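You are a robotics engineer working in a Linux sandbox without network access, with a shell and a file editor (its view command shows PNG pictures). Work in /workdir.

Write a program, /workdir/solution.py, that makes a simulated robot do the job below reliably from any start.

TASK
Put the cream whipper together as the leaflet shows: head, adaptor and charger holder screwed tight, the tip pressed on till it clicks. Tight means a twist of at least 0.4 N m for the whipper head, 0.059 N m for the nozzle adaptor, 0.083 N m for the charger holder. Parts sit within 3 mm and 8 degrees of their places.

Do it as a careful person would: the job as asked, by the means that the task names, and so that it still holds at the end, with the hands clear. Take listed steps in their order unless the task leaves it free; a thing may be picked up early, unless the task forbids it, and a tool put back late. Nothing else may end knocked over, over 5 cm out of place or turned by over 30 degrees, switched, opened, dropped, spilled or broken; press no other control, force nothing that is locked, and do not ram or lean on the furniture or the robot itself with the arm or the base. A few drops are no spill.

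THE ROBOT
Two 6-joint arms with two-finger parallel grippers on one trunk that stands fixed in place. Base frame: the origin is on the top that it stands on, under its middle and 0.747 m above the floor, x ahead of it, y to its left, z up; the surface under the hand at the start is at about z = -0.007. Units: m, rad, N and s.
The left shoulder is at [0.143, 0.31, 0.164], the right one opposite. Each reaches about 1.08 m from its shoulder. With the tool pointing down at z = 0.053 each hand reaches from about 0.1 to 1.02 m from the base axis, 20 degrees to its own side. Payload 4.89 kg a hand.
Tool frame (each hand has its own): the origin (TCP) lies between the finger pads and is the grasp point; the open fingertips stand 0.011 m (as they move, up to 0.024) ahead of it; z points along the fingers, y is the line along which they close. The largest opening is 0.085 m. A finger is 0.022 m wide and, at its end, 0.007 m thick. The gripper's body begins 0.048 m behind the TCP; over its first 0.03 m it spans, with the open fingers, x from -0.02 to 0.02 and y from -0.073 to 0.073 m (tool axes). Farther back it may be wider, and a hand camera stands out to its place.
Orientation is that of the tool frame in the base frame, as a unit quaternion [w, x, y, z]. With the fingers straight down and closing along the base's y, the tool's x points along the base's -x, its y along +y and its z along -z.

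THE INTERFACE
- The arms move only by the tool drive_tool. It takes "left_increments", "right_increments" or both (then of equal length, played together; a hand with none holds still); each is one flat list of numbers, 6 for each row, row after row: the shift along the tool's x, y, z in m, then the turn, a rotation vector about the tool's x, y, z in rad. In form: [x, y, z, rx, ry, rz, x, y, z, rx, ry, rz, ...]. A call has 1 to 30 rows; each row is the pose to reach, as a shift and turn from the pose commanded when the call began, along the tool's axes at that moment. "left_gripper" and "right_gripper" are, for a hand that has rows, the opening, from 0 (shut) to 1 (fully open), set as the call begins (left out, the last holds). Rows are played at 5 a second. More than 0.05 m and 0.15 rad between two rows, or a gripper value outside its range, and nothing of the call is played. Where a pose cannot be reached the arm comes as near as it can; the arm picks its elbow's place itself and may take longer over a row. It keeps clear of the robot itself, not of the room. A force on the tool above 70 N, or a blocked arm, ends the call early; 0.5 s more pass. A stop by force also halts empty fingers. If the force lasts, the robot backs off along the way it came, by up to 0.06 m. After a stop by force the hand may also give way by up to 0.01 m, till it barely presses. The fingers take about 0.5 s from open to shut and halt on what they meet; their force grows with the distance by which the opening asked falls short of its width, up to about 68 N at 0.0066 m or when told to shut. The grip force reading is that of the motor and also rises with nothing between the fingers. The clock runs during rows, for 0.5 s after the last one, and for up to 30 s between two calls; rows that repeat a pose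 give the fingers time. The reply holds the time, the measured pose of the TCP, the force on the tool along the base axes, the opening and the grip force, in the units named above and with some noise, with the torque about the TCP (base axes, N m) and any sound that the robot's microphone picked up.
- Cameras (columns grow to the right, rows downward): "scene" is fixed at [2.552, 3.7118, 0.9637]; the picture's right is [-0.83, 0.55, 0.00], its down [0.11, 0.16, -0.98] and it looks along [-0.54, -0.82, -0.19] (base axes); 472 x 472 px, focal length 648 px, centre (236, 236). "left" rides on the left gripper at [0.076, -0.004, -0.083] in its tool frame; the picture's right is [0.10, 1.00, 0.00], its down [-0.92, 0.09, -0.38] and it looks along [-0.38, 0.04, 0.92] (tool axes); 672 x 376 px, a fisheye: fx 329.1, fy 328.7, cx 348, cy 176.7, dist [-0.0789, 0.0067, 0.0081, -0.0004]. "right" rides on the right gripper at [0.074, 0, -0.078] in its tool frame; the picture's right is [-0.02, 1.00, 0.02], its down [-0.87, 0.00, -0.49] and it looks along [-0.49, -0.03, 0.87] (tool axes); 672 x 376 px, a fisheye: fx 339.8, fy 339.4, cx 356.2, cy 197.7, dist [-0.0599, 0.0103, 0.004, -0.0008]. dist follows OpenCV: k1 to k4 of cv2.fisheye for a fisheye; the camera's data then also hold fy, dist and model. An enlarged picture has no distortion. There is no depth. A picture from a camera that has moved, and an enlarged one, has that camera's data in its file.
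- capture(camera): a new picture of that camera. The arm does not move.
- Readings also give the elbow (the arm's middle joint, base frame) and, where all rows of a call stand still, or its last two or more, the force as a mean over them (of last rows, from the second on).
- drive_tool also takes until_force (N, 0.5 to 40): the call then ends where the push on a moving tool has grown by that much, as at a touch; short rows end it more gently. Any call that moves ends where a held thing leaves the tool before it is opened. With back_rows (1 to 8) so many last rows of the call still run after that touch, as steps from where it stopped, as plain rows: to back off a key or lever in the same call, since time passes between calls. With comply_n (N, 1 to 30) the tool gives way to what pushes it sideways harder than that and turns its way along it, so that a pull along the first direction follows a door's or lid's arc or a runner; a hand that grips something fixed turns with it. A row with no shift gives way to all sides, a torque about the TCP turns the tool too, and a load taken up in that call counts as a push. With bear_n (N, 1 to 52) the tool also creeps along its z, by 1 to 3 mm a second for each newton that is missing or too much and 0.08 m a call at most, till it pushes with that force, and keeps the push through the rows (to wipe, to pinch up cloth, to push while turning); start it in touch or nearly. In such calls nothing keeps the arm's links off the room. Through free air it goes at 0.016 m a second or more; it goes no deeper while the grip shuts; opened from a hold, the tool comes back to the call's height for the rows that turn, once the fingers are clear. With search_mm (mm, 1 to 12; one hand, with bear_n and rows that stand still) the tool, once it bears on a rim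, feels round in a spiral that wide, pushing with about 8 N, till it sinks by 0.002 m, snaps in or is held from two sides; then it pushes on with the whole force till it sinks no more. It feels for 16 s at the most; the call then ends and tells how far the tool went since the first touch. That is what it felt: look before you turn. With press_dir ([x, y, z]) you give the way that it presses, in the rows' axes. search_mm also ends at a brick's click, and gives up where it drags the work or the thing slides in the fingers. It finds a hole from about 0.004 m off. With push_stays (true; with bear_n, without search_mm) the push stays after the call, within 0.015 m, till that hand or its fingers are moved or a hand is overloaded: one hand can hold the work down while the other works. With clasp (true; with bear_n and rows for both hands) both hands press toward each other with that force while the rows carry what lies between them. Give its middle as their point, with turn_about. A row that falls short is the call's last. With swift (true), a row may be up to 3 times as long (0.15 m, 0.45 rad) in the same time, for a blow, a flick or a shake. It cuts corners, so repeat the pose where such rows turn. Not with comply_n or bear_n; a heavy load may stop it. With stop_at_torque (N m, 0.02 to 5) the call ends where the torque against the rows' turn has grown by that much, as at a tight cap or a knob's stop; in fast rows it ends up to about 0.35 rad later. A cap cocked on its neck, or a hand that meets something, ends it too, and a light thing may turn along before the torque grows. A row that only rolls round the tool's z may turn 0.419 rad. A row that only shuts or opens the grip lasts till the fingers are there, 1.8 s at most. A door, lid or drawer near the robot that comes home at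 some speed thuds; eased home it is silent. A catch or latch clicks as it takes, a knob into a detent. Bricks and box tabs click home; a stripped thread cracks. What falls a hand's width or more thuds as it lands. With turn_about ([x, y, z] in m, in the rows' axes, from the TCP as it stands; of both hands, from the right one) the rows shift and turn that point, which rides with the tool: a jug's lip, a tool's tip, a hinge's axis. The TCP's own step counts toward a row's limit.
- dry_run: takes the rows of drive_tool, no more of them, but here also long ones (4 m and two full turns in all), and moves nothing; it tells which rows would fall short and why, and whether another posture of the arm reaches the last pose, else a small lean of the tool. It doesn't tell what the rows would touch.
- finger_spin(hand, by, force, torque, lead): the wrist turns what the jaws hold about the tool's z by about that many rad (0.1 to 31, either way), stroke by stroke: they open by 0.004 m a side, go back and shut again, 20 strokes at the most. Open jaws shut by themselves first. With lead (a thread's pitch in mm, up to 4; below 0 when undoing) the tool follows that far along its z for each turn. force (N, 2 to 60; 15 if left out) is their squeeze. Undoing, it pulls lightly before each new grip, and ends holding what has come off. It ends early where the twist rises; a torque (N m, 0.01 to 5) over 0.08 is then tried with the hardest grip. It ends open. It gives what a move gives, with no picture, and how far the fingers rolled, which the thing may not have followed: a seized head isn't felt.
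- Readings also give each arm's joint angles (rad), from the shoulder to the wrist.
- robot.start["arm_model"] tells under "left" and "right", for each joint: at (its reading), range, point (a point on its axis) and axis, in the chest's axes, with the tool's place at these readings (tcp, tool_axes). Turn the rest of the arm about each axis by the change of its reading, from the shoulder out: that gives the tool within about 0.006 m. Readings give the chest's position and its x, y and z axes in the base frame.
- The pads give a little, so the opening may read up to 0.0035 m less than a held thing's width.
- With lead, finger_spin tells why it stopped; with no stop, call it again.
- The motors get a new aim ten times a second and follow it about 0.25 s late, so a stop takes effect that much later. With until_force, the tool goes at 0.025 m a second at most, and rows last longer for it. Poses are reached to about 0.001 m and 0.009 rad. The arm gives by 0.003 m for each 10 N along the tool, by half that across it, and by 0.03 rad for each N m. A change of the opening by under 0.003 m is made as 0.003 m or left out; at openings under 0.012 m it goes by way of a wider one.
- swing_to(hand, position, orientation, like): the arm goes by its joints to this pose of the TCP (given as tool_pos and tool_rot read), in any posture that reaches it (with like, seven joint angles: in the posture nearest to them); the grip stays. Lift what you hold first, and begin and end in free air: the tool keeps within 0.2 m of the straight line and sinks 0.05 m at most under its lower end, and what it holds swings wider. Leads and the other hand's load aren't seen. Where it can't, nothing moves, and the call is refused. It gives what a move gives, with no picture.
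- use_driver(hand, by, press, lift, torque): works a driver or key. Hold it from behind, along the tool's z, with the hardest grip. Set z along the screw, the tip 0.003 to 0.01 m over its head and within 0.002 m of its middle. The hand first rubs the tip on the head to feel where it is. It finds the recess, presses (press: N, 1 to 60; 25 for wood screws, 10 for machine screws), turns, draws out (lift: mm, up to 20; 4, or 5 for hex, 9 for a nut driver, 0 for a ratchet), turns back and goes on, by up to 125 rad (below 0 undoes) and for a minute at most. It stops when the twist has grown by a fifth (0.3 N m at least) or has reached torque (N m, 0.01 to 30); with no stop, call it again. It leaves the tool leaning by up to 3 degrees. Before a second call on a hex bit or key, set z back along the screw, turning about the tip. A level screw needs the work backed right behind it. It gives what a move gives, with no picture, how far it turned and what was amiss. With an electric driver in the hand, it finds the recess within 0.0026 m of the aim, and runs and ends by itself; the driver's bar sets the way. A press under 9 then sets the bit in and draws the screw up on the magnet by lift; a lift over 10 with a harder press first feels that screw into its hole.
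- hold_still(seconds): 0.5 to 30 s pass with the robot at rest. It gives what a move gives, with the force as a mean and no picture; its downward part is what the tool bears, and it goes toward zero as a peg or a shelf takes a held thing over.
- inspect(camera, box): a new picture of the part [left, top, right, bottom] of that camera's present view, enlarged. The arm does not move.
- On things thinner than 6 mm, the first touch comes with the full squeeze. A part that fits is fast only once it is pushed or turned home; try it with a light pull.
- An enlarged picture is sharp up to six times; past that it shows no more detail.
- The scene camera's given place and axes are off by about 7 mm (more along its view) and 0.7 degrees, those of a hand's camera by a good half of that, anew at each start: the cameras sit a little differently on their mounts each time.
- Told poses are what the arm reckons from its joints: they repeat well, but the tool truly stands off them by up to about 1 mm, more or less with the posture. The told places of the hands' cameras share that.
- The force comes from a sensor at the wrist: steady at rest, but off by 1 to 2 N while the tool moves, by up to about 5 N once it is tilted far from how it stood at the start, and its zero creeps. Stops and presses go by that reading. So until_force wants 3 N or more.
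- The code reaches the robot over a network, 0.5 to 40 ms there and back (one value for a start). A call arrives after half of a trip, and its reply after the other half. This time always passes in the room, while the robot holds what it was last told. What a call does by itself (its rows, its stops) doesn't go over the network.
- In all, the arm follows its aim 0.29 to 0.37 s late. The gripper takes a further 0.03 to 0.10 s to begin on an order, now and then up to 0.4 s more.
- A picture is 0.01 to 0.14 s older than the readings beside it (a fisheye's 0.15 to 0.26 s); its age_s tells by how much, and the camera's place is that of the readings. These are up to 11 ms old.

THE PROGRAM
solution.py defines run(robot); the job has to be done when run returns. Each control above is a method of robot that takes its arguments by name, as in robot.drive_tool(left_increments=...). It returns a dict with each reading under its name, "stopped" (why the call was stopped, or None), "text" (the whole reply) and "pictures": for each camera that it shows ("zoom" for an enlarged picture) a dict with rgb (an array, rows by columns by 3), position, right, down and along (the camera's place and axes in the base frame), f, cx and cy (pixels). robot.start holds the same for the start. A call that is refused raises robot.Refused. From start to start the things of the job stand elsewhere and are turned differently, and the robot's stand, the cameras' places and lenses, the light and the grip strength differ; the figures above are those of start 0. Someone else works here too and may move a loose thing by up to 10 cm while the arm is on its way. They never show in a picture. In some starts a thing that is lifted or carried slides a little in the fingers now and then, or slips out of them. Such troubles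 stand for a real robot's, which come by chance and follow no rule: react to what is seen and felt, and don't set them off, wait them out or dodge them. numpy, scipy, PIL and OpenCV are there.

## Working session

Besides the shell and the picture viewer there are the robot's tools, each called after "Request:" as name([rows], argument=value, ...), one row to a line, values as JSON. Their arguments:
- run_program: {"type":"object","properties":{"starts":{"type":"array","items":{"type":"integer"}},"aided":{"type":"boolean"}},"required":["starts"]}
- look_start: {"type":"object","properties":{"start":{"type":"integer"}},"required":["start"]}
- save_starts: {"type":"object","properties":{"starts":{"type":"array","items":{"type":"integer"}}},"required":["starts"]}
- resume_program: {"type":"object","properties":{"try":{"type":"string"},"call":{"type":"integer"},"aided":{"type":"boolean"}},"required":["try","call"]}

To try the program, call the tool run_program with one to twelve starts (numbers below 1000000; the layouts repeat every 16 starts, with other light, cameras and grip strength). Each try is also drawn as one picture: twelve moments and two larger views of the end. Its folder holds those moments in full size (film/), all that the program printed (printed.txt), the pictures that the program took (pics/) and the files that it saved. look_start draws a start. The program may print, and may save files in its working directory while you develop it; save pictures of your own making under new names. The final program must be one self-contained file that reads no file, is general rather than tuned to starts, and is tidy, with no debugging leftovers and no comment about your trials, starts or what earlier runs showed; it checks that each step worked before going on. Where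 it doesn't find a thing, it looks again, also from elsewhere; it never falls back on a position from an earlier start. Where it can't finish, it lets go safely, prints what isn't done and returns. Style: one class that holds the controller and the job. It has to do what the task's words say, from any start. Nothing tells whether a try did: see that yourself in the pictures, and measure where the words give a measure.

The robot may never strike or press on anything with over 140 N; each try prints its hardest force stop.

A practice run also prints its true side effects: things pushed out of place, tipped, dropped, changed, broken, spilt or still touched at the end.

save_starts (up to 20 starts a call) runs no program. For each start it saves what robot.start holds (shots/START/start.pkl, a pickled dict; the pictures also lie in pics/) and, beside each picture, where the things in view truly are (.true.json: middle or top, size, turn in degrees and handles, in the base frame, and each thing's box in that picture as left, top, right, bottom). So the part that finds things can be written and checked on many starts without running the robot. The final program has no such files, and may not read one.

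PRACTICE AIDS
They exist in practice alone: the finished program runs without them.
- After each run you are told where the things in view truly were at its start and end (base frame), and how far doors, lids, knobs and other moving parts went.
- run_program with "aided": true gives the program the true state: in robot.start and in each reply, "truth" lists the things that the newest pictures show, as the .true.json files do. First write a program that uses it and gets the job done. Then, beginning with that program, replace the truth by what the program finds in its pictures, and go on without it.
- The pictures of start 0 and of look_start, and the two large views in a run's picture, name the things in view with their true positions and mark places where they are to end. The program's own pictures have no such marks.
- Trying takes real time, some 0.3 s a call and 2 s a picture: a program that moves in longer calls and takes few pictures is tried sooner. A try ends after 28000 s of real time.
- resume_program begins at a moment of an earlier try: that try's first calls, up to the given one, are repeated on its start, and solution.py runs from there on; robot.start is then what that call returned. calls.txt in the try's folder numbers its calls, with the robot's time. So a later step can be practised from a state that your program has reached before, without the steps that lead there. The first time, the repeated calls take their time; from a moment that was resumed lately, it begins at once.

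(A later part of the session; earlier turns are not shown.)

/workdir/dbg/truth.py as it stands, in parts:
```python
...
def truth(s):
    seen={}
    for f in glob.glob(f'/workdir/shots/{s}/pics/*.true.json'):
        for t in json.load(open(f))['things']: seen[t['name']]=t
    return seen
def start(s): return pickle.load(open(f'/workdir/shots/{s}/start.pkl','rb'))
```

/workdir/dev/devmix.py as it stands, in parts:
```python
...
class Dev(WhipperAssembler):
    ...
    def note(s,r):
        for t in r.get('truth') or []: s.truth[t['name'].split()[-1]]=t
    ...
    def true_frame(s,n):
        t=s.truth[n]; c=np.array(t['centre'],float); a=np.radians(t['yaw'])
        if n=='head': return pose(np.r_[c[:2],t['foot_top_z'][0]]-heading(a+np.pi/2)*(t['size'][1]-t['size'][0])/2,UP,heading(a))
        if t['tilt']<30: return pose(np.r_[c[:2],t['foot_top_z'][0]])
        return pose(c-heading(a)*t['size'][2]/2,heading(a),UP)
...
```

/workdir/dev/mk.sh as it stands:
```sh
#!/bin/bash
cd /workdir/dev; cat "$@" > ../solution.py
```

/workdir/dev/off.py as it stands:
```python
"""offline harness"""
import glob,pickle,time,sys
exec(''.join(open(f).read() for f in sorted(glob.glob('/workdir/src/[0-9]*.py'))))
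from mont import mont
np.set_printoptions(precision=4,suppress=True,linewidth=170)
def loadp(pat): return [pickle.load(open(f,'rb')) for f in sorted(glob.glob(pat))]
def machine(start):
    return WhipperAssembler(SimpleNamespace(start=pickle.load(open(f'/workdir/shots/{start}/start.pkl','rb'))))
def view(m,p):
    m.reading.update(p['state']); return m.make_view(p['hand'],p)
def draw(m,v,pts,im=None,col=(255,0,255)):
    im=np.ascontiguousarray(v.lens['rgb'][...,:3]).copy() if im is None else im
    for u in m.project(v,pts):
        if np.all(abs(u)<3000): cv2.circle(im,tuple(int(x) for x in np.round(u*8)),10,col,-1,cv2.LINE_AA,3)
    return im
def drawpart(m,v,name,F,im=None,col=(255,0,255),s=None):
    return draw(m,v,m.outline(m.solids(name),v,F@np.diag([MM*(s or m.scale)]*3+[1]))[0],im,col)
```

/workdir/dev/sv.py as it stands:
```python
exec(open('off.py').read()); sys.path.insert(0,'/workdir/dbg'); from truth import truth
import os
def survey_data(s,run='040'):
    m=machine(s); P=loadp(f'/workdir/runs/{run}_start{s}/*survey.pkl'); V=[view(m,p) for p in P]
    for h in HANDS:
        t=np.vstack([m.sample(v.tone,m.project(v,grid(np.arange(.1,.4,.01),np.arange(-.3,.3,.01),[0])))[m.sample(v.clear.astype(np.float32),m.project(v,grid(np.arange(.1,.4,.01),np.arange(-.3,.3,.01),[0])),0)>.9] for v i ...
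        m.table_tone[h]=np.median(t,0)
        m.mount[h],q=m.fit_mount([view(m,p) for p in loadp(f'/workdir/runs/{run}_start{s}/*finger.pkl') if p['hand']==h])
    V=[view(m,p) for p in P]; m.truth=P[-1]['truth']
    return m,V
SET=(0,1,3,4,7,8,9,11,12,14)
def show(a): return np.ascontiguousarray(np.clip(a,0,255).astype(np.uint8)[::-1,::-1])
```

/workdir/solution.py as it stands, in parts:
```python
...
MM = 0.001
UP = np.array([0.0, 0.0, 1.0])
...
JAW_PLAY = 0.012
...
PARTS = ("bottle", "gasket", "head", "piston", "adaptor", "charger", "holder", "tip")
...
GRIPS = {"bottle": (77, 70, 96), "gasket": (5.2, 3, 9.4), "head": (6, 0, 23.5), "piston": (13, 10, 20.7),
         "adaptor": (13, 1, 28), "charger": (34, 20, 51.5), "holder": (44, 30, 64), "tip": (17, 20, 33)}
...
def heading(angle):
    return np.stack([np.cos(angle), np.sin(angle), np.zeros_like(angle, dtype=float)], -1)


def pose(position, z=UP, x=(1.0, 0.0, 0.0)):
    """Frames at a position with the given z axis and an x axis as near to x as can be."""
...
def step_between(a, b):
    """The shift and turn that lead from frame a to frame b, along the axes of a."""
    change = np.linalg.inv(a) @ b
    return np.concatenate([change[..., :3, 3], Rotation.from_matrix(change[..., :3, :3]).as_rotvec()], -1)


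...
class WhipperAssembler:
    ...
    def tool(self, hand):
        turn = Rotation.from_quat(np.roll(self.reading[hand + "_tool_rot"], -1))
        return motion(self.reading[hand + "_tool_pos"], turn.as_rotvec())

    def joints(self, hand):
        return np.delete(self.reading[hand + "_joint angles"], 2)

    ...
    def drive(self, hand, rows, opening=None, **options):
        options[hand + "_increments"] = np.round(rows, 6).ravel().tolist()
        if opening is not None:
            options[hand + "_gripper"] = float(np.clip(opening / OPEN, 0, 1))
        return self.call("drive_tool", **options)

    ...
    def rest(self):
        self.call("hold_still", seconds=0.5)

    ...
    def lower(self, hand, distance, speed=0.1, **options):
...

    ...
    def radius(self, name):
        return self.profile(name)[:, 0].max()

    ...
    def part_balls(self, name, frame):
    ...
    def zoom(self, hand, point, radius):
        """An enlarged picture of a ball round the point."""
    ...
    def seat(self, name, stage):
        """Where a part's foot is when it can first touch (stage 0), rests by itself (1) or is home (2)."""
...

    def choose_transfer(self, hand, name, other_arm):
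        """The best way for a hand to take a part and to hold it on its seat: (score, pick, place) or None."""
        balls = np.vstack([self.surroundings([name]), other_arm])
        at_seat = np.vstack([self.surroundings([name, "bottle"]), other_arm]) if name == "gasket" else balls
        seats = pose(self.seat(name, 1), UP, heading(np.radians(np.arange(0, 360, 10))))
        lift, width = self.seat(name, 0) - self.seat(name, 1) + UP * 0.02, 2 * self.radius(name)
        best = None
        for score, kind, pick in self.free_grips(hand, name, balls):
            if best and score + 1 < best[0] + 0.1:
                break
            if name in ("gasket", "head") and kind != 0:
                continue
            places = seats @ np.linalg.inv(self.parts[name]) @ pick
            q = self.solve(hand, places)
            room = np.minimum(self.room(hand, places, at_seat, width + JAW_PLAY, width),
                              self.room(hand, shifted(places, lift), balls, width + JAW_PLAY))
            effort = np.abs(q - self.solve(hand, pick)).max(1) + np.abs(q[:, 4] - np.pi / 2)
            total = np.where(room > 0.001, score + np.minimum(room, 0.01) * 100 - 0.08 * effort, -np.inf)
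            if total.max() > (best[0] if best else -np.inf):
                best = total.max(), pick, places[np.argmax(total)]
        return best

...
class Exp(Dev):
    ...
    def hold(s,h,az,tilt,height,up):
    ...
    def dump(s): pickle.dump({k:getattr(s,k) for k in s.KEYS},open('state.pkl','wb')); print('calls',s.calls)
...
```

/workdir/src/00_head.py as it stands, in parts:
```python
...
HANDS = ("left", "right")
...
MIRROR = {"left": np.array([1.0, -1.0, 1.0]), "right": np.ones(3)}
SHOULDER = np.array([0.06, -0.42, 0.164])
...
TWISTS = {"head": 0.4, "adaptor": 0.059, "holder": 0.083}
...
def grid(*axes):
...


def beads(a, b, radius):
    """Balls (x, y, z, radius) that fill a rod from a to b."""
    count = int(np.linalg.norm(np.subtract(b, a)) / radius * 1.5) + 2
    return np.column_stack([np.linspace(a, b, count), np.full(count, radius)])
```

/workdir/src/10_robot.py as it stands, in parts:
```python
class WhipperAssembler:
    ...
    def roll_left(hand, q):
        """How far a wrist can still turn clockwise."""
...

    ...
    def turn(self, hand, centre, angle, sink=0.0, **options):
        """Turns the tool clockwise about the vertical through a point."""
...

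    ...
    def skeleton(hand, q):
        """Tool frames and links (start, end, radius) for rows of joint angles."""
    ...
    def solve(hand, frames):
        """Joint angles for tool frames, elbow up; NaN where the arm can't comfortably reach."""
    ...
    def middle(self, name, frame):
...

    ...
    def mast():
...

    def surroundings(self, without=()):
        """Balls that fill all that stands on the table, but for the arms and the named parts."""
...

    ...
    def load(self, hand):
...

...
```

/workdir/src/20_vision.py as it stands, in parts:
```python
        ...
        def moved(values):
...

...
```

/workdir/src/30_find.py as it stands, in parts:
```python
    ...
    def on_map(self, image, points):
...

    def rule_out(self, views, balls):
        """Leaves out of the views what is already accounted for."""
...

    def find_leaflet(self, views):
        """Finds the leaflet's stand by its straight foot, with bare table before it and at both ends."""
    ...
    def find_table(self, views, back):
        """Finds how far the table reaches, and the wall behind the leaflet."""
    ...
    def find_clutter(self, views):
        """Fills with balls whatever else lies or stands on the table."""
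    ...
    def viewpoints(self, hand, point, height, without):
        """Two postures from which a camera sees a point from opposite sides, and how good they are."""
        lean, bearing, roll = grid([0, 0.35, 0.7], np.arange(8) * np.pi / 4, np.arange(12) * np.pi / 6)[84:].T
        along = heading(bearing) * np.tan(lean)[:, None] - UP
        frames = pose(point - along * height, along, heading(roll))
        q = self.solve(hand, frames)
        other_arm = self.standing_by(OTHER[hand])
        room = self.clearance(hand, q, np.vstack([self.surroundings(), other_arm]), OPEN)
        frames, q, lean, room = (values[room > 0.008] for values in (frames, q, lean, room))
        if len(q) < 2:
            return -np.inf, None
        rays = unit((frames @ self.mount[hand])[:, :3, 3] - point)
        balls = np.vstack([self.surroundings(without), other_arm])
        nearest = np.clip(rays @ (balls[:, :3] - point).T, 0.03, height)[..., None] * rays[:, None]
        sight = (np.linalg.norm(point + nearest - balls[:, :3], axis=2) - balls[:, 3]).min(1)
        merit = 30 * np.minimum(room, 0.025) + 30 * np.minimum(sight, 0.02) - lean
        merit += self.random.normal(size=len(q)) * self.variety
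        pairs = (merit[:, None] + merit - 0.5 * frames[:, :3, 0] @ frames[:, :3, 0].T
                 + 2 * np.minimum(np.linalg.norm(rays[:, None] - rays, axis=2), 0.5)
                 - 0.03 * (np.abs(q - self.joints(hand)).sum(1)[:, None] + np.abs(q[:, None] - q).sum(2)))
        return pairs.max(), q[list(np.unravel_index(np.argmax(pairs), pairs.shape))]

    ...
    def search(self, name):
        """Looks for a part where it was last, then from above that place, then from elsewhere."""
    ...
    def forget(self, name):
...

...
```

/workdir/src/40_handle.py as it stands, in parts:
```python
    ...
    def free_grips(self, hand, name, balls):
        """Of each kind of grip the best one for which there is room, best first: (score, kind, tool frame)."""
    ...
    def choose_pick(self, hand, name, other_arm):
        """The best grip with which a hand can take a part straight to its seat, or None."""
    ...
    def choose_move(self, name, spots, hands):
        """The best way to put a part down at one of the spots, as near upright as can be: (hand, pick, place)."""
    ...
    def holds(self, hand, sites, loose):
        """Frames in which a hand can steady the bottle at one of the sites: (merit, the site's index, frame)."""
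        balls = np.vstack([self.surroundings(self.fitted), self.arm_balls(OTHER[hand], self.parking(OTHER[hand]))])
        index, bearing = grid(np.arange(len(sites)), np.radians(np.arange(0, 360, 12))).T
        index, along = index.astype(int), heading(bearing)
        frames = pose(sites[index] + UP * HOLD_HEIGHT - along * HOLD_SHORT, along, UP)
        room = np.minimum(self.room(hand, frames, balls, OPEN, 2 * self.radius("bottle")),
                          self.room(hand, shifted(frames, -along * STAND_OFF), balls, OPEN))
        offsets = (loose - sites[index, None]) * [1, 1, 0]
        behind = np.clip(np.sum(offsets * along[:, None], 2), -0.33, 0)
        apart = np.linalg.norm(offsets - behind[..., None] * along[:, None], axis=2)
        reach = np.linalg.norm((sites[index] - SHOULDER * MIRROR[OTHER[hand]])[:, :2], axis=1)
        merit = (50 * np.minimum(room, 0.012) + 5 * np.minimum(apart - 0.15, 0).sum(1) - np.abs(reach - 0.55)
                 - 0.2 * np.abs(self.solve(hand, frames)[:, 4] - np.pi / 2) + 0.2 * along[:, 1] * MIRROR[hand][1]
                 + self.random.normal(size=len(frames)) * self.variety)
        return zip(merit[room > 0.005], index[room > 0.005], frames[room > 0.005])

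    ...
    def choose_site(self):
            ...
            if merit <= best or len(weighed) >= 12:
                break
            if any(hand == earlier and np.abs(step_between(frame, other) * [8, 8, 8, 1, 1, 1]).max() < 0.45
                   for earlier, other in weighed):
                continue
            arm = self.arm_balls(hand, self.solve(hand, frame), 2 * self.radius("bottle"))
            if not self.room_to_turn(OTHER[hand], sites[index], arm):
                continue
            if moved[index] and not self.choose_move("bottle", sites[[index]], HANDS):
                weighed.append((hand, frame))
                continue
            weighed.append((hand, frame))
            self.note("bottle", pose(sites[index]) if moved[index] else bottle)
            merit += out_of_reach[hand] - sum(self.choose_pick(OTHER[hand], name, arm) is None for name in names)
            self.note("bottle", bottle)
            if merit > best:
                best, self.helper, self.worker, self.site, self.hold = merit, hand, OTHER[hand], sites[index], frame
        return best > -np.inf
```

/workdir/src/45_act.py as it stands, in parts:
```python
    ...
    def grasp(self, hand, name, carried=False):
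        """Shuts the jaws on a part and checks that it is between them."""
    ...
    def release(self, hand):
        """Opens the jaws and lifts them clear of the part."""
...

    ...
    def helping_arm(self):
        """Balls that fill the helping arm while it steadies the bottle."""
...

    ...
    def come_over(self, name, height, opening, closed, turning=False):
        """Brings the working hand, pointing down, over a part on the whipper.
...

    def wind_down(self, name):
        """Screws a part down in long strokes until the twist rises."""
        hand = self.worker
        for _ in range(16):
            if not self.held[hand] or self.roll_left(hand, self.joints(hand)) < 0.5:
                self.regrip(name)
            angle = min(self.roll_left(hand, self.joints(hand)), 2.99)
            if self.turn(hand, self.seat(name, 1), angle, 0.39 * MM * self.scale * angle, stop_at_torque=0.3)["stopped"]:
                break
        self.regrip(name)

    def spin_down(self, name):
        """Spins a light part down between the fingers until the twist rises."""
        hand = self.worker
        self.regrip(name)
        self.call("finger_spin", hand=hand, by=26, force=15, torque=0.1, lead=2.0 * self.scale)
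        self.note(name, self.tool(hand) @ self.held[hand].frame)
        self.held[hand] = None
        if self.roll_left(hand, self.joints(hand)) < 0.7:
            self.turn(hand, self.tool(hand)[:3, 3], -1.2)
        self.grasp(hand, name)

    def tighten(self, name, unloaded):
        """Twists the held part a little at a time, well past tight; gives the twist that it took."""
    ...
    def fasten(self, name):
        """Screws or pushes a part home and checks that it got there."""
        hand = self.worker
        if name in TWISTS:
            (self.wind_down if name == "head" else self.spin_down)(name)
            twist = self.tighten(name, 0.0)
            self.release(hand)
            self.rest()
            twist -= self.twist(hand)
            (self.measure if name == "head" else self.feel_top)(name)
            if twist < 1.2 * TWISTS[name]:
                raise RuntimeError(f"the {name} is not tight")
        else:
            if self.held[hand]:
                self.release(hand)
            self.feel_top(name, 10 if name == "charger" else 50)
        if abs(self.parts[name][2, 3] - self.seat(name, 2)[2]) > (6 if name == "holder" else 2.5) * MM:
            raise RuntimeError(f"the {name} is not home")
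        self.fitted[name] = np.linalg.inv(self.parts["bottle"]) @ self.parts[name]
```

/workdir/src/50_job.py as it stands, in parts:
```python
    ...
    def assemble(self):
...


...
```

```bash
                if touched:
                    self.table = height
                    return
        raise RuntimeError("the table was not felt")

    def survey(self):
        """Finds the room's fixed things and all the parts."""
        for hand in HANDS:
            self.withdraw(hand, UP * max(LOOKOUT[2] - 0.01 - self.tool(hand)[2, 3], 0))
        for hand in sorted(HANDS, key=lambda hand: -self.tool(hand)[1, 3] * MIRROR[hand][1]):
            self.go(hand, pose(LOOKOUT * MIRROR[hand], -UP, (-1, 0, 0)))
        views = [view for hand in HANDS for view in self.calibrate(hand)]
        self.find_table(views, self.find_leaflet(views))
        self.rule_out(views, self.leaflet)
        self.parts = {}
        self.clutter = np.vstack([self.part_balls("bottle", pose(point)) for point in self.sightings("bottle", views)[:2]])
        self.feel_table(views)
        for name in ("gasket", "piston", "adaptor", "charger", "bottle", "holder", "tip", "head"):
            if name == "bottle":
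                self.clutter = self.clutter[:0]
            if self.find(name, views) or self.search(name):
                self.rule_out(views, self.part_balls(name, self.parts[name]))
            elif name in ("gasket", "bottle"):
                raise RuntimeError(f"the {name} is nowhere to be seen")
        self.find_clutter(views)

    def bring(self, name):
        """Takes a part to its seat, by way of another place or attitude if it can't be taken as it lies."""
        for _ in range(4):
            pick = self.choose_pick(self.worker, name, self.helping_arm())
            if pick is not None:
                self.steady()
                self.measure(self.top_part())
                self.take(self.worker, name, pick)
                return self.set_on(name)
            self.relocate(name)
        raise RuntimeError(f"no grip takes the {name} to its seat")

    def add(self, name):
        self.arrange()
        self.locate(name)
        if not self.on_seat(name):
            self.bring(name)
        elif not self.steadied():
            self.steady()
            self.measure(self.top_part())
        self.fasten(name)

    def recover(self):
        """After a mishap, puts back what is still carried and lifts the working hands clear."""
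        self.rest()
        for hand, grip in self.held.items():
            if hand == self.helper and self.steadied():
                continue
            if grip and abs(self.width(hand) - grip.width) > 4 * MM:
                self.held[hand] = None
                self.note(grip.name, self.tool(hand) @ grip.frame)
                self.forget(grip.name)
            elif grip and grip.carried:
                self.lower(hand, -0.07)
                self.go(hand, shifted(grip.pick, UP * 0.04))
                self.touch(hand, 0.04, 0.02)
                self.release(hand)
                self.forget(grip.name)
            elif grip:
                self.release(hand)
            if self.clearance(hand, self.joints(hand), self.surroundings())[0] < 0.03 and self.tool(hand)[2, 3] < 0.3:
                self.withdraw(hand, UP * 0.06)

    def persist(self, step, *arguments):
        """Tries a step until it has worked, each time a little differently; tells whether it did."""
        for attempt in range(ATTEMPTS):
            self.variety = 0.06 * attempt
            try:
                if attempt:
                    self.recover()
                step(*arguments)
                return True
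            except Exception as error:
                self.report(error)
        return False

    @staticmethod
    def report(error):
        print(f"Setback: {error}")

    def clear_away(self):
        self.recover()
        self.let_go()
        for hand in HANDS:
            self.park(hand)

    def assemble(self):
        if self.persist(self.survey):
            all(self.persist(self.add, name) for name in PARTS[1:])
        self.persist(self.clear_away)
        missing = [name for name in PARTS if name not in self.fitted]
        print(f"Not done: {', '.join(missing)} not fitted." if missing else "The whipper is put together.")


def run(robot):
    WhipperAssembler(robot).assemble()
EOF
python3 - <<'EOF'
import json,glob
print(json.load(open('/workdir/shots/0/pics/000_right.true.json'))['things'][:2])
EOF
tail -30 runs/029_start18/printed.txt | cut -c1-330; ls runs/029_start18 | head -30
```

```text
[{'name': 'whipper bottle', 'centre': [0.237, 0.254, 0.055], 'size': [0.058, 0.058, 0.123], 'yaw': 110.0, 'tilt': 0, 'foot_top_z': [-0.007, 0.117], 'box': [483, -62, 605, 36]}, {'name': 'head gasket', 'centre': [0.381, 0.367, -0.002], 'size': [0.044, 0.044, 0.009], 'yaw': 44.0, 'tilt': 0, 'foot_top_z': [-0.007, 0.003], 'box': [566, 90, 595, 126]}]
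held charger q 0.28 [-0.6366  0.2224 -0.0406 -0.6566 -0.2476 -0.    ]
align 0 [ 0.143  -0.1935  0.0432]
   TRUE charger [0.169, -0.064, 0.177] yaw -102.0 tilt 1 [0.147, 0.208]
  #22 drive_tool {'until_force': 4} ["stopped in row 8 (left hand): the force on the tool changed by as much as was asked; the commanded pose now lies on the row's line, as far along as the tool got"] L [0.17, -0.0648, 0.1891] F [0.6, 0.1, 0.6] M [0.0, 0.08, 0.02] w 0.0168 56.4 q6 -0.675
foot [-0.0038 -0.0153  0.0252] [ 0.0002 -0.0007 -0.0004]
   TRUE charger [0.17, -0.065, 0.161] yaw -102.0 tilt 1 [0.13, 0.191]
  #25 drive_tool {'left_gripper': 0.3529411764705882} [] L [0.17, -0.0647, 0.1891] F [0.5, 0.0, 0.5] M [0.01, 0.1, 0.02] w 0.0301 0.0 q6 -0.675
transfer holder 1.871470050617672 30.000000000000004 59.99999999999999 -0.8660254037844386
  #27 drive_tool {'left_gripper': 0.5729411764705882} [] L [0.1697, -0.0643, 0.2288] F [0.8, -0.1, -0.6] M [0.03, 0.14, 0.01] w 0.0493 0.0 q6 -0.675
see holder q 0.32 [214.6819 315.9812   6.    ] [-0.34    0.2375  0.    ]
  #32 drive_tool {'left_gripper': 0.4317647058823529} [] L [0.2755, 0.3182, 0.0722] F [0.5, 0.1, -0.2] M [-0.01, 0.09, -0.01] w 0.0371 0.0 q6 -0.068
  #33 drive_tool {'until_force': 6} [] L [0.2762, 0.3182, 0.0219] F [0.9, 0.0, 0.2] M [0.0, 0.11, -0.01] w 0.0371 0.0 q6 -0.058
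  #34 drive_tool {'left_gripper': 0.0} [] L [0.2763, 0.3182, 0.022] F [1.3, -0.1, 0.2] M [0.01, 0.14, -0.03] w 0.0248 56.7 q6 -0.058
held holder q 0.44 [ 0.0553 -0.3944  0.4031  0.2334  1.0551  0.    ]
held holder q 0.31 [-0.1356 -0.0126 -0.7001  0.2066 -0.1757 -0.    ]
align 7 [-0.1249 -0.4187  0.6975]
   TRUE holder [0.169, -0.065, 0.231] yaw 120.0 tilt 1 [0.195, 0.267]
  #55 drive_tool {'until_force': 4} ["stopped in row 26 (left hand): the force on the tool changed by as much as was asked; the commanded pose now lies on the row's line, as far along as the tool got"] L [0.1611, -0.0508, 0.1986] F [0.2, 0.3, 1.7] M [0.07, 0.27, 0.1] w 0.0248 56.9 q6 0.026
foot [-0.0036 -0.0146  0.0325] [ 0.0004 -0.0001 -0.0025]
   TRUE holder [0.169, -0.065, 0.174] yaw 121.0 tilt 1 [0.138, 0.209]
  #58 drive_tool {'left_gripper': 0.4317647058823529} [] L [0.1603, -0.051, 0.1987] F [0.0, 0.5, 0.5] M [0.02, 0.28, 0.03] w 0.0364 0.1 q6 0.03
   TRUE holder [0.169, -0.065, 0.173] yaw 121.0 tilt 0 [0.138, 0.209]
clear 0.011971769973461707
align 0 [ 0.0697  0.1284 -0.2993]
  #65 drive_tool {'left_gripper': 0.0} [] L [0.1694, -0.0644, 0.2085] F [0.3, -0.4, 0.8] M [0.05, 0.08, 0.03] w 0.0248 57.0 q6 0.031
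   TRUE holder [0.17, -0.065, 0.173] yaw 121.0 tilt 0 [0.138, 0.209]
  #68 finger_spin {'hand': 'left', 'by': 15, 'force': 15, 'torque': 0.16, 'lead': 2.0} ['fingers rolled: 4.835', 'strokes: 4', 'stopped: the twist at the wrist rose to the torque asked for'] L [0.1691, -0.0648, 0.2072] F [0.8, 0.1, -0.2] M [0.01, 0.13, 0.02] w 0.0371 0.1 q6 -1.491
   TRUE holder [0.169, -0.065, 0.172] yaw 165.0 tilt 0 [0.136, 0.208]
   TRUE head [0.185, -0.054, 0.124] yaw -105.0 tilt 0 [0.104, 0.144]
calls 71
calls.txt
film
film.png
p000_charger.pkl
p001_charger_held.pkl
p002_charger_held.pkl
p003_w.pkl
p004_a0.pkl
p005_a1.pkl
p006_holder.pkl
p007_holder_held.pkl
p008_holder_held.pkl
p009_w.pkl
p010_a0.pkl
p011_a1.pkl
p012_a2.pkl
p013_a3.pkl
p014_s.pkl
pics
printed.txt
solution.py
state.pkl
```

```bash
cd /workdir && cat > dev/ed.py <<'EOF'
def sub(path, old, new, count=1):
    s=open(path).read(); assert old in s, (path, old[:70]); open(path,'w').write(s.replace(old,new,count))
def redef(path, name, text):
    """replace a method (with its decorator) by text"""
    import re
    s=open(path).read(); m=re.search(r'(    @staticmethod\n)?    def '+name+r'\(.*?(?=\n    (def |@|# ---)|\n\ndef |\Z)',s,re.S); assert m,name
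    open(path,'w').write(s[:m.start()]+(text.strip('\n')+'\n' if text.strip() else '')+s[m.end()+(0 if text.strip() else 1):])
H,R,V,F,A,C,J=('/workdir/src/'+n+'.py' for n in ('00_head','10_robot','20_vision','30_find','40_handle','45_act','50_job'))
EOF
python3 - <<'EOF'
exec(open('/workdir/dev/ed.py').read())
redef(C,'regrip','''
    def reach_round(self, name):
        """Puts the open fingers round a part on the whipper from above, with the wrist wound back."""
        hand, width = self.worker, 2 * self.radius(name)
        if self.held[hand]:
            self.release(hand)
        self.parts[name][2, 3] = min(self.parts[name][2, 3], self.seat(name, 1)[2])
        height = (GRIPS[name][0] + 1) * MM * self.scale
        drop = self.come_over(name, height, width + JAW_PLAY, width, turning=True)
        if self.lower(hand, drop, 0.025, until_force=6)["stopped"]:
            self.forget(name)
            raise RuntimeError(f"the fingers met something above the {name}")
''')
redef(C,'wind_down','''
    def wind_down(self, name):
        """Screws a part down in long strokes until the twist rises."""
        hand = self.worker
        for _ in range(16):
            if not self.held[hand] or self.roll_left(hand, self.joints(hand)) < 0.5:
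                self.reach_round(name)
                self.grasp(hand, name)
            angle = min(self.roll_left(hand, self.joints(hand)), 2.99)
            if self.turn(hand, self.seat(name, 1), angle, 0.39 * MM * self.scale * angle, stop_at_torque=0.3)["stopped"]:
                break
        self.reach_round(name)
''')
redef(C,'spin_down','''
    def spin_down(self, name):
        """Spins a light part down between the fingers until the twist rises."""
        hand = self.worker
        self.reach_round(name)
        self.grasp(hand, name)
        self.call("finger_spin", hand=hand, by=26, force=15, torque=0.1, lead=2.0 * self.scale)
        self.note(name, self.tool(hand) @ self.held[hand].frame)
        self.held[hand] = None
        if self.roll_left(hand, self.joints(hand)) < 0.7:
            self.turn(hand, self.tool(hand)[:3, 3], -1.2)
''')
redef(C,'tighten','''
    def tighten(self, name):
        """Twists the part between the fingers a little at a time, well past tight; gives the twist that it took."""
        hand, twists = self.worker, [0.0]
        self.rest()
        unloaded = self.twist(hand)
        self.grasp(hand, name)
        for _ in range(25):
            self.drive(hand, [(0, 0, 0, 0, 0, 0.02)] * 3)
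            twists.append(self.twist(hand) - unloaded)
            if min(twists[-2:]) > max(1.6 * TWISTS[name], TWISTS[name] + 0.07):
                break
        self.release(hand)
        return sorted(twists)[-2]
''')
sub(C,'''            twist = self.tighten(name, 0.0)
            self.release(hand)
            self.rest()
            twist -= self.twist(hand)
''','''            twist = self.tighten(name)
''')
EOF
cat > dev/full.py <<'EOF'


import pickle, time, traceback, re
np.set_printoptions(precision=4, suppress=True, linewidth=200)
def mm(v): return '(' + ' '.join('%.1f' % (x * 1e3) for x in np.ravel(v)) + ')'
class Dev(WhipperAssembler):
    n = 0; calls = 0; SAVE = True
    def __init__(s, robot):
        s.truth = {}; s.fresh = set(); s.t0 = time.time(); s.tag = ''; s.heed(robot.start); super().__init__(robot)
    def heed(s, r):
        if r.get('truth'):
            s.fresh = {t['name'].split()[-1] for t in r['truth']}
            for t in r['truth']: s.truth[t['name'].split()[-1]] = t
    def log(s, *a): print('#%d' % s.calls, *a)
    def call(s, control, **k):
        r = super().call(control, **k); s.heed(r); s.calls += 1
        extra = [re.sub(r'; the commanded pose.*', '', l) for l in r['text'].split('\n') if not l.startswith(('left_', 'right_', 'time_s', 'chest', 'head pan', 'left joints', 'right joints')) and 'of its own' not in l and l]
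        opts = {a: (round(b, 3) if isinstance(b, float) else b) for a, b in k.items() if 'increments' not in a and a not in ('press_dir', 'turn_about', 'hand') and not ('gripper' in a and b > 0)}
        h = k.get('hand') or ('left' if 'left_increments' in k else 'right' if 'right_increments' in k else None)
        g = s.reading
        if h and (extra or opts): s.log('   .', h[0].upper(), opts, extra, mm(g[h + '_tool_pos']), 'F', g[h + '_force'], 'M', g[h + '_ft_torque'], 'w', g[h + '_grip_width'])
        if control in ('capture', 'inspect') and s.SAVE:
            h = k['camera']; p = r['pictures']['zoom' if control == 'inspect' else h]
            who = [f.name for f in traceback.extract_stack() if f.name in ('calibrate', 'search', 'examine', 'sight', 'measure', 'measure_grip')]
            p = dict(p, rgb=cv2.imencode('.jpg', p['rgb'][..., :3], [cv2.IMWRITE_JPEG_QUALITY, 97])[1], hand=h, state={k: v for k, v in g.items() if k not in ('pictures', 'text', 'truth')}, truth=dict(s.truth), me=s.state(small=True), calls=s.calls)
            pickle.dump(p, open(f'p{s.calls:04d}_{who[-1] if who else "x"}_{s.tag}.pkl', 'wb'))
        return r
    KEYS = ('parts', 'last_seen', 'fitted', 'scale', 'table', 'walls', 'mount', 'table_tone', 'held', 'worker', 'helper', 'hold', 'site', 'truth', 'calls', 'leaflet', 'clutter', 'edge_distance')
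    def state(s, small=False):
        d = {k: getattr(s, k) for k in s.KEYS[:-3 if small else None]}
        if not small: d['edge_distance'] = d['edge_distance'].astype(np.float16); d['reading0'] = {k: v for k, v in s.reading.items() if k not in ('pictures', 'text', 'truth')}
        return d
    def report(s, e):
        tb = traceback.extract_tb(e.__traceback__)
        s.log('!! SETBACK', repr(e), '<'.join(f.name for f in tb[::-1] if 'super()' not in (f.line or '')))
        if not isinstance(e, RuntimeError): traceback.print_exc(); s.bug = True
    bug = False
    def recover(s):
        if s.bug: raise SystemExit
        super().recover()
    def off(s, n, F=None):
        if n not in s.fresh or (F is None and n not in s.parts): return ''
        t = s.truth[n]; F = s.parts[n] if F is None else F; c = np.array(t['centre'], float); a = np.radians(t['yaw'])
        if n == 'head' and t['tilt'] < 10:
            c = np.r_[c[:2], t['foot_top_z'][0]] - heading(a + np.pi / 2) * (t['size'][1] - t['size'][0]) / 2
            return 'ERR %s yaw %.0f tilt %d' % (mm(F[:3, 3] - c), (np.degrees(np.arctan2(F[1, 0], F[0, 0]) - a) + 180) % 360 - 180, t['tilt'])
        return 'ERR %s tilt %.0f/%d' % (mm(s.middle(n, F) - c), np.degrees(np.arccos(np.clip(F[2, 2], -1, 1))), t['tilt'])
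    def fit_part(s, views, name, *a, **k):
        r = super().fit_part(views, name, *a, **k); s.qs.append(round(float(r[1]), 2)); return r
    qs = []
    def examine(s, n, p):
        s.tag = n; s.qs = []; r = super().examine(n, p); s.log('examine', n, mm(p), r, s.qs, s.off(n), 'scale %.3f' % s.scale if n == 'gasket' else ''); return r
    def sight(s, h, n):
        s.tag = n; s.qs = []; b = s.parts[n]
        try: super().sight(h, n)
        finally: s.log('sight', h, n, s.qs, mm((s.parts[n] - b)[:3, 3]) if n in s.parts else '', s.off(n))
    def measure(s, n):
        s.tag = n; s.qs = []; b = s.parts[n]
        try: super().measure(n)
        finally: s.log('measure', n, s.qs, mm((s.parts[n] - b)[:3, 3]) if n in s.parts else '', s.off(n))
    def measure_grip(s, h):
        g = s.held[h]; s.tag = g.name; s.qs = []; b = g.frame
        try: return super().measure_grip(h)
        finally: s.log('grip', g.name, s.qs, mm((g.frame - b)[:3, 3]), '%.1fdeg' % np.degrees(np.linalg.norm(step_between(b, g.frame)[3:])), s.off(g.name, s.tool(h) @ g.frame))
    def feel_table(s, v):
        super().feel_table(v); t = s.truth.get('bottle'); s.log('table', mm(s.table), t and (t['foot_top_z'], 'scale %.3f' % (t['size'][2] / .122)))
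    def choose_site(s):
        t = time.time(); r = super().choose_site(); s.log('SITE', r, s.helper, r and (mm(s.site), mm(s.parts['bottle'][:3, 3]), s.hold[:2, 2]), '%.0fs' % (time.time() - t)); return r
    def take(s, h, n, pick):
        s.log('TAKE', h, n, 'lean %.0f' % (np.degrees(np.arccos(-pick[2, 2].clip(-1, 1))) * np.sign(pick[2, 0] + 1e-6)), 'to axis %.0f' % np.degrees(np.arccos(np.clip(-pick[:3, 2] @ s.parts[n][:3, 2], -1, 1)))); super().take(h, n, pick)
    def relocate(s, n, spots=None):
        s.log('RELOCATE', n); super().relocate(n, spots)
    def foot_above(s, h, stage):
        r = super().foot_above(h, stage)
        if stage < 2: s.log('foot', s.held[h].name, mm((s.tool(h) @ s.held[h].frame)[:3, 3] - s.seat(s.held[h].name, 1)))
        return r
    def twist(s, h): r = super().twist(h); s.tw.append(r); return r
    tw = []
    def tighten(s, n):
        s.tw = []; r = super().tighten(n); s.log('TWIST', n, '%.2f' % r, s.tw); return r
    def fasten(s, n):
        try: super().fasten(n)
        finally:
            if 'truth' in s.robot.start and 'bottle' in s.parts: s.tag = n; s.zoom(s.helper, s.parts['bottle'][:3, 3] + UP * .165 * s.scale, .06)
            if n in s.parts: s.log('HOME', n, mm(s.parts[n][2, 3] - s.seat(n, 2)[2]), s.off(n))
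    def persist(s, step, *a):
        r = super().persist(step, *a); s.log('=====', step.__name__, *a, r, 'sim %.0fs real %.0fs' % (s.reading['time_s'], time.time() - s.t0))
        pickle.dump(s.state(), open(f'state{s.calls}.pkl', 'wb')); return r
def run(robot):
    try: Dev(robot).assemble()
    except SystemExit: pass
EOF
cat > dev/f.sh <<'EOF'
#!/bin/bash
cd /workdir/dev; ./mk.sh ../src/[0-5]*.py full.py "$@"; python3 -m py_compile ../solution.py; python3 -m pyflakes ../solution.py 2>/dev/null
EOF
chmod +x dev/f.sh; dev/f.sh
cat > dev/t10.py <<'EOF'
exec(open('sv.py').read()); exec(open('devmix.py').read())
for s in map(int,sys.argv[1:]):
    m,V=survey_data(s); back=m.find_leaflet(V); m.find_table(V,back); m.rule_out(V,m.leaflet)
    m.scale=m.truth['bottle']['size'][2]/.122; m.table=m.truth['bottle']['foot_top_z'][0]
    for n in PARTS: m.parts[n]=Dev.true_frame(m,n); m.rule_out(V,m.part_balls(n,m.parts[n]))
    m.find_clutter(V); t=time.time(); r=m.choose_site(); print(s,r,m.helper,m.site,m.parts['bottle'][:2,3],r and m.hold[:2,2],'%.0fs'%(time.time()-t))
    if not r: continue
    m.note('bottle',pose(m.site)); out=[]
    for n in PARTS[1:]:
        p=m.choose_pick(m.worker,n,m.helping_arm()); out.append(n+(' NONE' if p is None else ' %.0f/%.0f'%(np.degrees(np.arccos(-p[2,2])),np.degrees(np.arccos(-p[:3,2]@m.parts[n][:3,2])))))
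    print('   ',' | '.join(out))
EOF
cd dev; timeout 550 python3 t10.py 0 1 3
```

```text
0 True left [ 0.555  0.21  -0.007] [0.237 0.254] [-0.6691 -0.7431] 13s
    gasket NONE | head NONE | piston NONE | adaptor 15/75 | charger 0/0 | holder 30/60 | tip NONE
1 True right [ 0.45  -0.105 -0.003] [0.195 0.161] [-0.309   0.9511] 6s
    gasket 0/0 | head 0/0 | piston 45/45 | adaptor 15/75 | charger 0/0 | holder 15/75 | tip 0/90
3 True right [ 0.485 -0.21  -0.001] [ 0.232 -0.325] [-0.6691  0.7431] 7s
    gasket 0/0 | head NONE | piston NONE | adaptor NONE | charger 0/0 | holder 15/75 | tip NONE
```

```bash
cd /workdir/dev && cat > plot.py <<'EOF'
def plot(m,extra=None,title=''):
    im=np.full((520,620,3),255,np.uint8); k=380
    def px(p): return (int(310-p[1]*k),int(380-p[0]*k))
    g=grid(np.arange(-.4,.9,.008),np.arange(-.8,.8,.008),[0])
    for p in g[m.on_map(m.edge_distance,g)>0]: cv2.circle(im,px(p),2,(215,235,215),-1)
    for n,d in m.walls: t=np.cross(n,UP); cv2.line(im,px(n*d+t),px(n*d-t),(0,0,0),2)
    for balls,c in ((m.helping_arm(),(255,170,170)),(m.leaflet,(200,200,120)),(m.clutter,(120,120,120)),(m.mast(),(180,180,180)))+(((extra,(170,170,255)),) if extra is not None else ()):
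        for b in balls: cv2.circle(im,px(b),int(b[3]*k),c,1)
    for h in HANDS: cv2.circle(im,px(SHOULDER*MIRROR[h]),25,(0,0,0),2)
    for n,F in m.parts.items():
        for b in m.part_balls(n,F): cv2.circle(im,px(b),int(b[3]*k),(0,0,200),-1)
        cv2.putText(im,n[:4],tuple(np.add(px(F[:3,3]),(8,-4)).tolist()),0,.4,(0,0,0),1)
    cv2.putText(im,title,(10,20),0,.6,(0,0,0),1); return im
def sheet(ims,cols,path='/workdir/dbg/a.png'):
    from PIL import Image
    while len(ims)%cols: ims.append(ims[0]*0)
    Image.fromarray(np.vstack([np.hstack(ims[i:i+cols]) for i in range(0,len(ims),cols)])).save(path)
EOF
cat > t10.py <<'EOF'
exec(open('sv.py').read()); exec(open('devmix.py').read()); exec(open('plot.py').read())
def world(s):
    f=f'/tmp/w{s}.pkl'
    if not os.path.exists(f):
        m,V=survey_data(s); back=m.find_leaflet(V); m.find_table(V,back); m.rule_out(V,m.leaflet)
        m.scale=m.truth['bottle']['size'][2]/.122; m.table=m.truth['bottle']['foot_top_z'][0]
        for n in PARTS: m.parts[n]=Dev.true_frame(m,n); m.rule_out(V,m.part_balls(n,m.parts[n]))
        m.find_clutter(V); pickle.dump({k:getattr(m,k) for k in ('parts','scale','table','walls','leaflet','clutter','edge_distance','mount')},open(f,'wb'))
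    m=machine(s); m.__dict__.update(pickle.load(open(f,'rb'))); return m
if __name__=='__main__':
  ims=[]
  for s in map(int,sys.argv[1:]):
    m=world(s); t=time.time(); r=m.choose_site(); print(s,r,m.helper,m.site,m.parts['bottle'][:2,3],r and m.hold[:2,2],'%.0fs'%(time.time()-t))
    print('   no grips',{h:[n for n in PARTS if not m.free_grips(h,n,m.surroundings([n]))] for h in HANDS})
    ims.append(plot(m,title=str(s)))
    if not r: continue
    m.note('bottle',pose(m.site)); out=[]
    for n in PARTS[1:]:
        p=m.choose_pick(m.worker,n,m.helping_arm()); out.append(n+(' NONE' if p is None else ' %.0f/%.0f'%(np.degrees(np.arccos(-p[2,2])),np.degrees(np.arccos(-p[:3,2]@m.parts[n][:3,2])))))
    print('   ',' | '.join(out))
  sheet(ims,3)
EOF
timeout 550 python3 t10.py 0 3 4 7 8 9 11 12 14
```

```text
0 True left [ 0.555  0.21  -0.007] [0.237 0.254] [-0.6691 -0.7431] 13s
   no grips {'left': [], 'right': []}
    gasket NONE | head NONE | piston NONE | adaptor 15/75 | charger 0/0 | holder 30/60 | tip NONE
3 True right [ 0.485 -0.21  -0.001] [ 0.232 -0.325] [-0.6691  0.7431] 8s
   no grips {'left': [], 'right': []}
    gasket 0/0 | head NONE | piston NONE | adaptor NONE | charger 0/0 | holder 15/75 | tip NONE
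4 True right [ 0.45  -0.035 -0.002] [0.486 0.048] [-0.5    0.866] 21s
   no grips {'left': [], 'right': []}
    gasket 0/0 | head 0/0 | piston 45/45 | adaptor NONE | charger 0/0 | holder 30/60 | tip 0/90
7 True left [ 0.205  0.105 -0.001] [ 0.231 -0.258] [-0.309  -0.9511] 4s
   no grips {'left': [], 'right': []}
    gasket 0/0 | head 0/0 | piston 45/45 | adaptor 0/90 | charger 0/0 | holder 0/90 | tip 0/90
8 True left [ 0.38   0.315 -0.004] [0.396 0.245] [ 0.309  -0.9511] 6s
   no grips {'left': [], 'right': []}
    gasket 0/0 | head 0/0 | piston 45/45 | adaptor 15/75 | charger 0/0 | holder 15/75 | tip 30/60
9 True left [ 0.17   0.07  -0.003] [ 0.316 -0.28 ] [-0.309  -0.9511] 8s
   no grips {'left': [], 'right': []}
    gasket 0/0 | head 0/0 | piston 45/45 | adaptor 0/90 | charger 30/30 | holder 15/105 | tip 0/90
11 True right [ 0.415 -0.14  -0.001] [ 0.381 -0.519] [-0.1045  0.9945] 14s
   no grips {'left': [], 'right': []}
    gasket NONE | head 0/0 | piston 30/30 | adaptor 15/75 | charger 30/30 | holder 0/90 | tip 15/75
12 True right [ 0.52  -0.21  -0.008] [ 0.195 -0.038] [-0.1045  0.9945] 13s
   no grips {'left': [], 'right': ['charger']}
    gasket NONE | head 0/0 | piston 45/45 | adaptor 15/75 | charger NONE | holder NONE | tip 15/75
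14 True right [ 0.24  -0.105 -0.008] [ 0.216 -0.394] [-0.6691  0.7431] 6s
   no grips {'left': [], 'right': ['tip']}
    gasket NONE | head 0/0 | piston NONE | adaptor NONE | charger NONE | holder 0/90 | tip NONE
```

View /workdir/dbg/a.png

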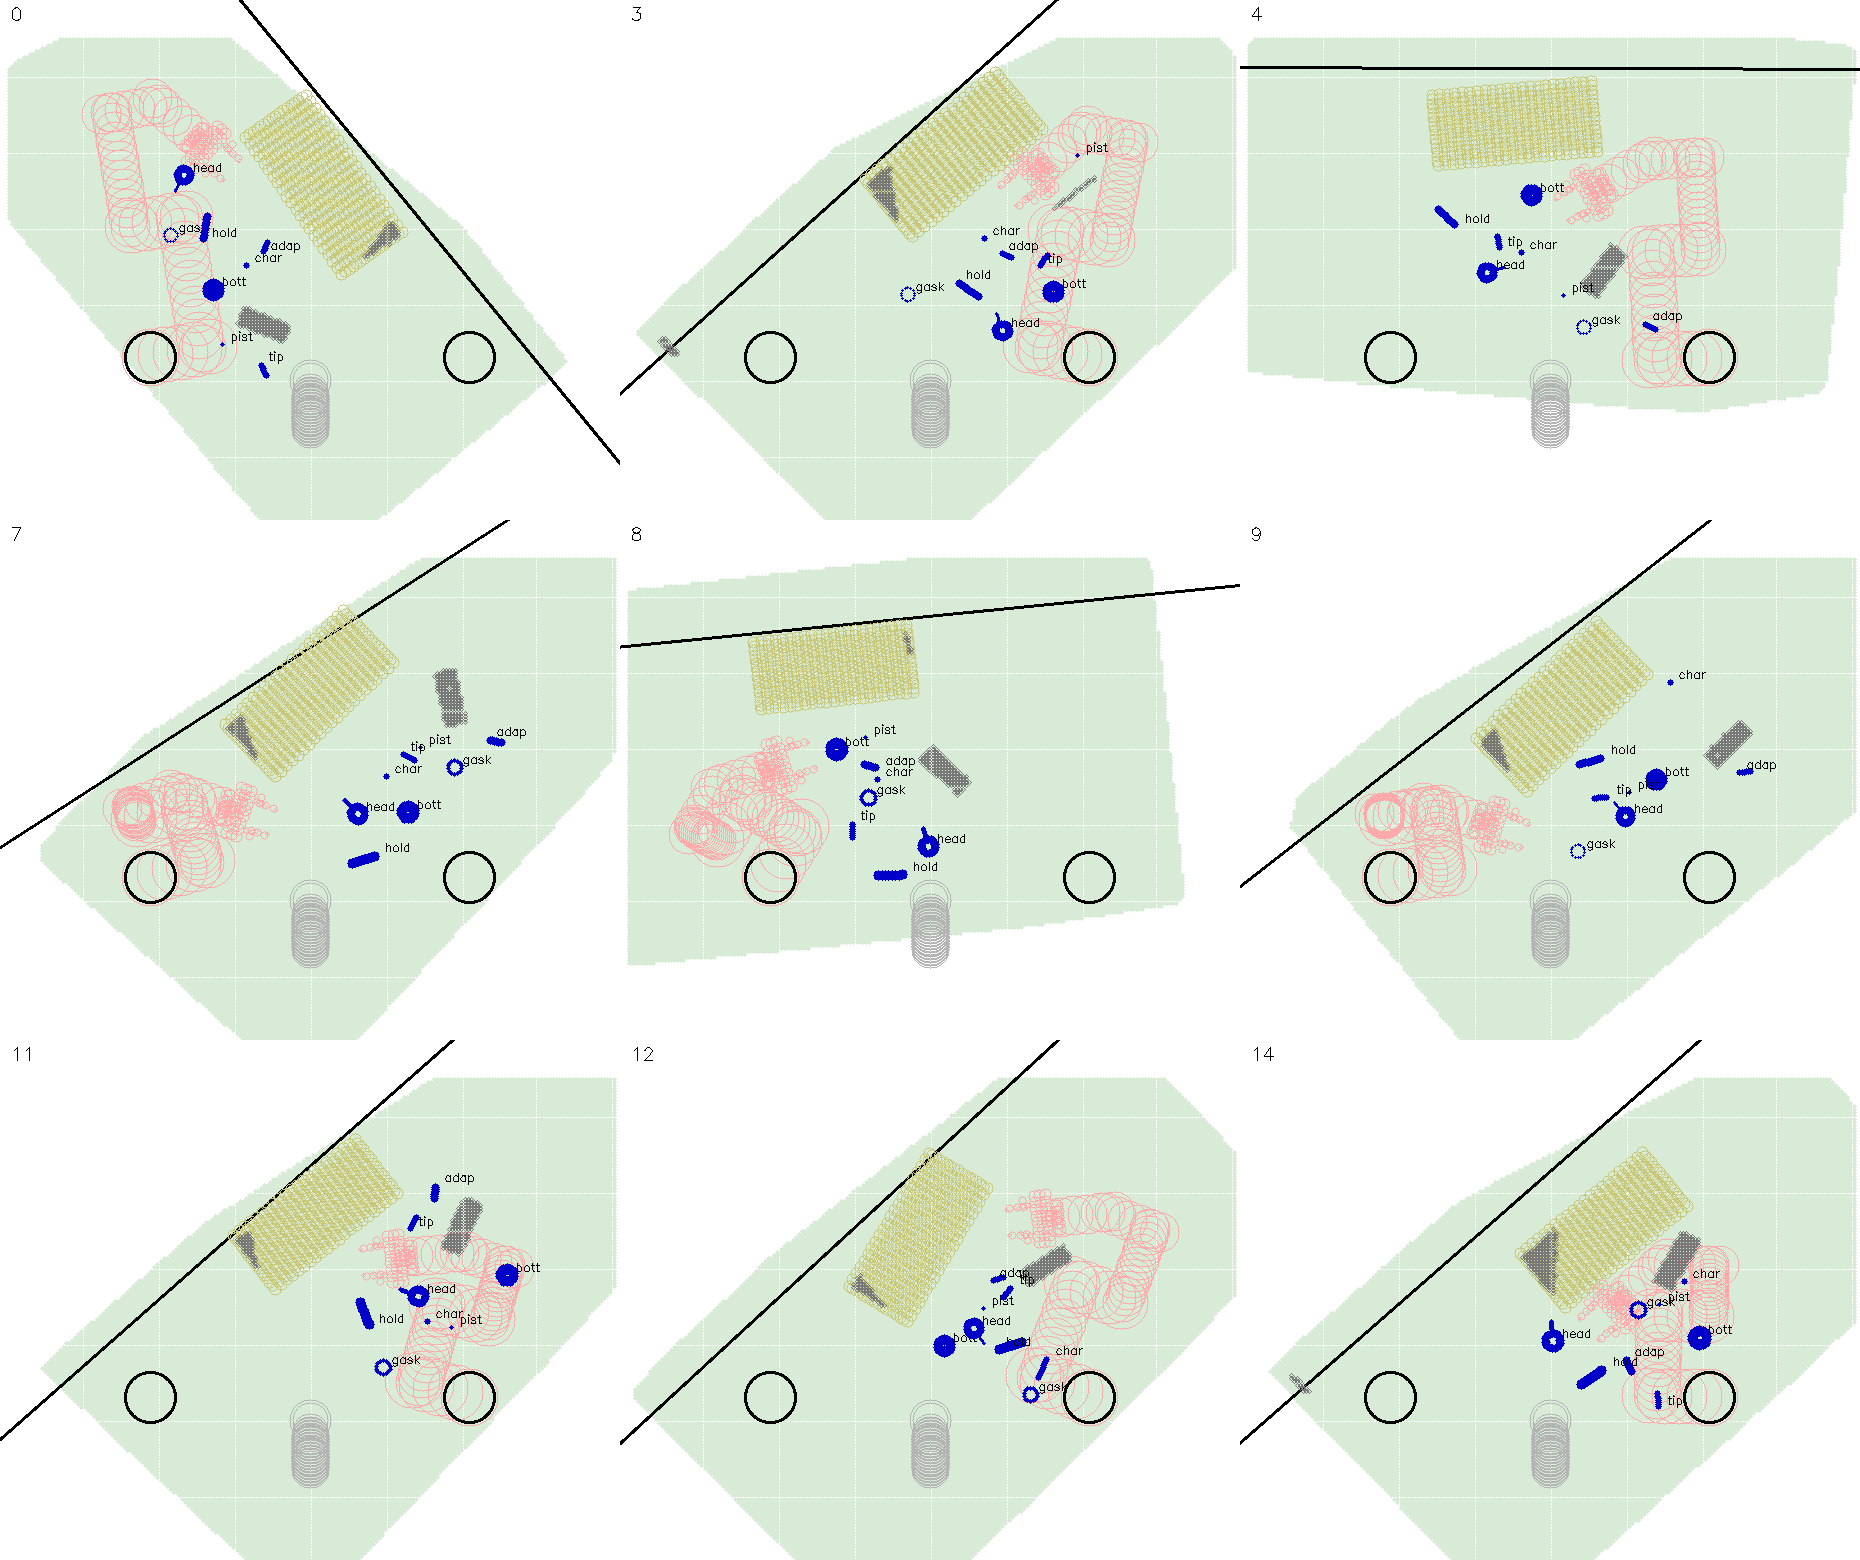

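```bash
cd /workdir/dev && python3 - <<'EOF'
exec(open('/workdir/dev/ed.py').read())
sub(H,'''def beads(''','''def plan_distance(points, a, b):
    """Seen from above, how far points are from each of the lines from a to b."""
    offsets, spans = (points - a[:, None])[..., :2], (b - a)[:, None, :2]
    part = np.clip(np.sum(offsets * spans, 2) / np.sum(spans * spans, 2), 0, 1)
    return np.linalg.norm(offsets - part[..., None] * spans, axis=2)


def beads(''')
sub(A,'''        offsets = (loose - sites[index, None]) * [1, 1, 0]
        behind = np.clip(np.sum(offsets * along[:, None], 2), -0.33, 0)
        apart = np.linalg.norm(offsets - behind[..., None] * along[:, None], axis=2)
''','''        q = self.solve(hand, frames)
        limbs = [(sites[index], sites[index] - 0.3 * along)] + [link[:2] for link in self.skeleton(hand, q)[1]]
        apart = np.min([plan_distance(loose, a, b) for a, b in limbs], 0)
''')
sub(A,"5 * np.minimum(apart - 0.15, 0).sum(1)","6 * np.minimum(apart - 0.17, 0).sum(1)")
sub(A,"np.abs(self.solve(hand, frames)[:, 4] - np.pi / 2)","np.abs(q[:, 4] - np.pi / 2)")
sub(A,'''            if moved[index] and not self.choose_move("bottle", sites[[index]], HANDS):
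                weighed.append((hand, frame))
                continue
            weighed.append((hand, frame))
''','''            weighed.append((hand, frame))
            if moved[index] and not self.choose_move("bottle", sites[[index]], HANDS):
                continue
''')
EOF
timeout 550 python3 t10.py 0 3 4 1 8 9 11 12 14
```

```text
0 False None None [0.237 0.254] False 14s
   no grips {'left': [], 'right': []}
3 False None None [ 0.232 -0.325] False 8s
   no grips {'left': [], 'right': []}
4 False None None [0.486 0.048] False 31s
   no grips {'left': [], 'right': []}
1 False None None [0.195 0.161] False 30s
   no grips {'left': [], 'right': []}
8 False None None [0.396 0.245] False 21s
   no grips {'left': [], 'right': []}
9 False None None [ 0.316 -0.28 ] False 16s
   no grips {'left': [], 'right': []}
11 False None None [ 0.381 -0.519] False 16s
   no grips {'left': [], 'right': []}
12 False None None [ 0.195 -0.038] False 15s
   no grips {'left': [], 'right': ['charger']}
14 False None None [ 0.216 -0.394] False 6s
   no grips {'left': [], 'right': ['tip']}<string>:130: RuntimeWarning: invalid value encountered in divide
```

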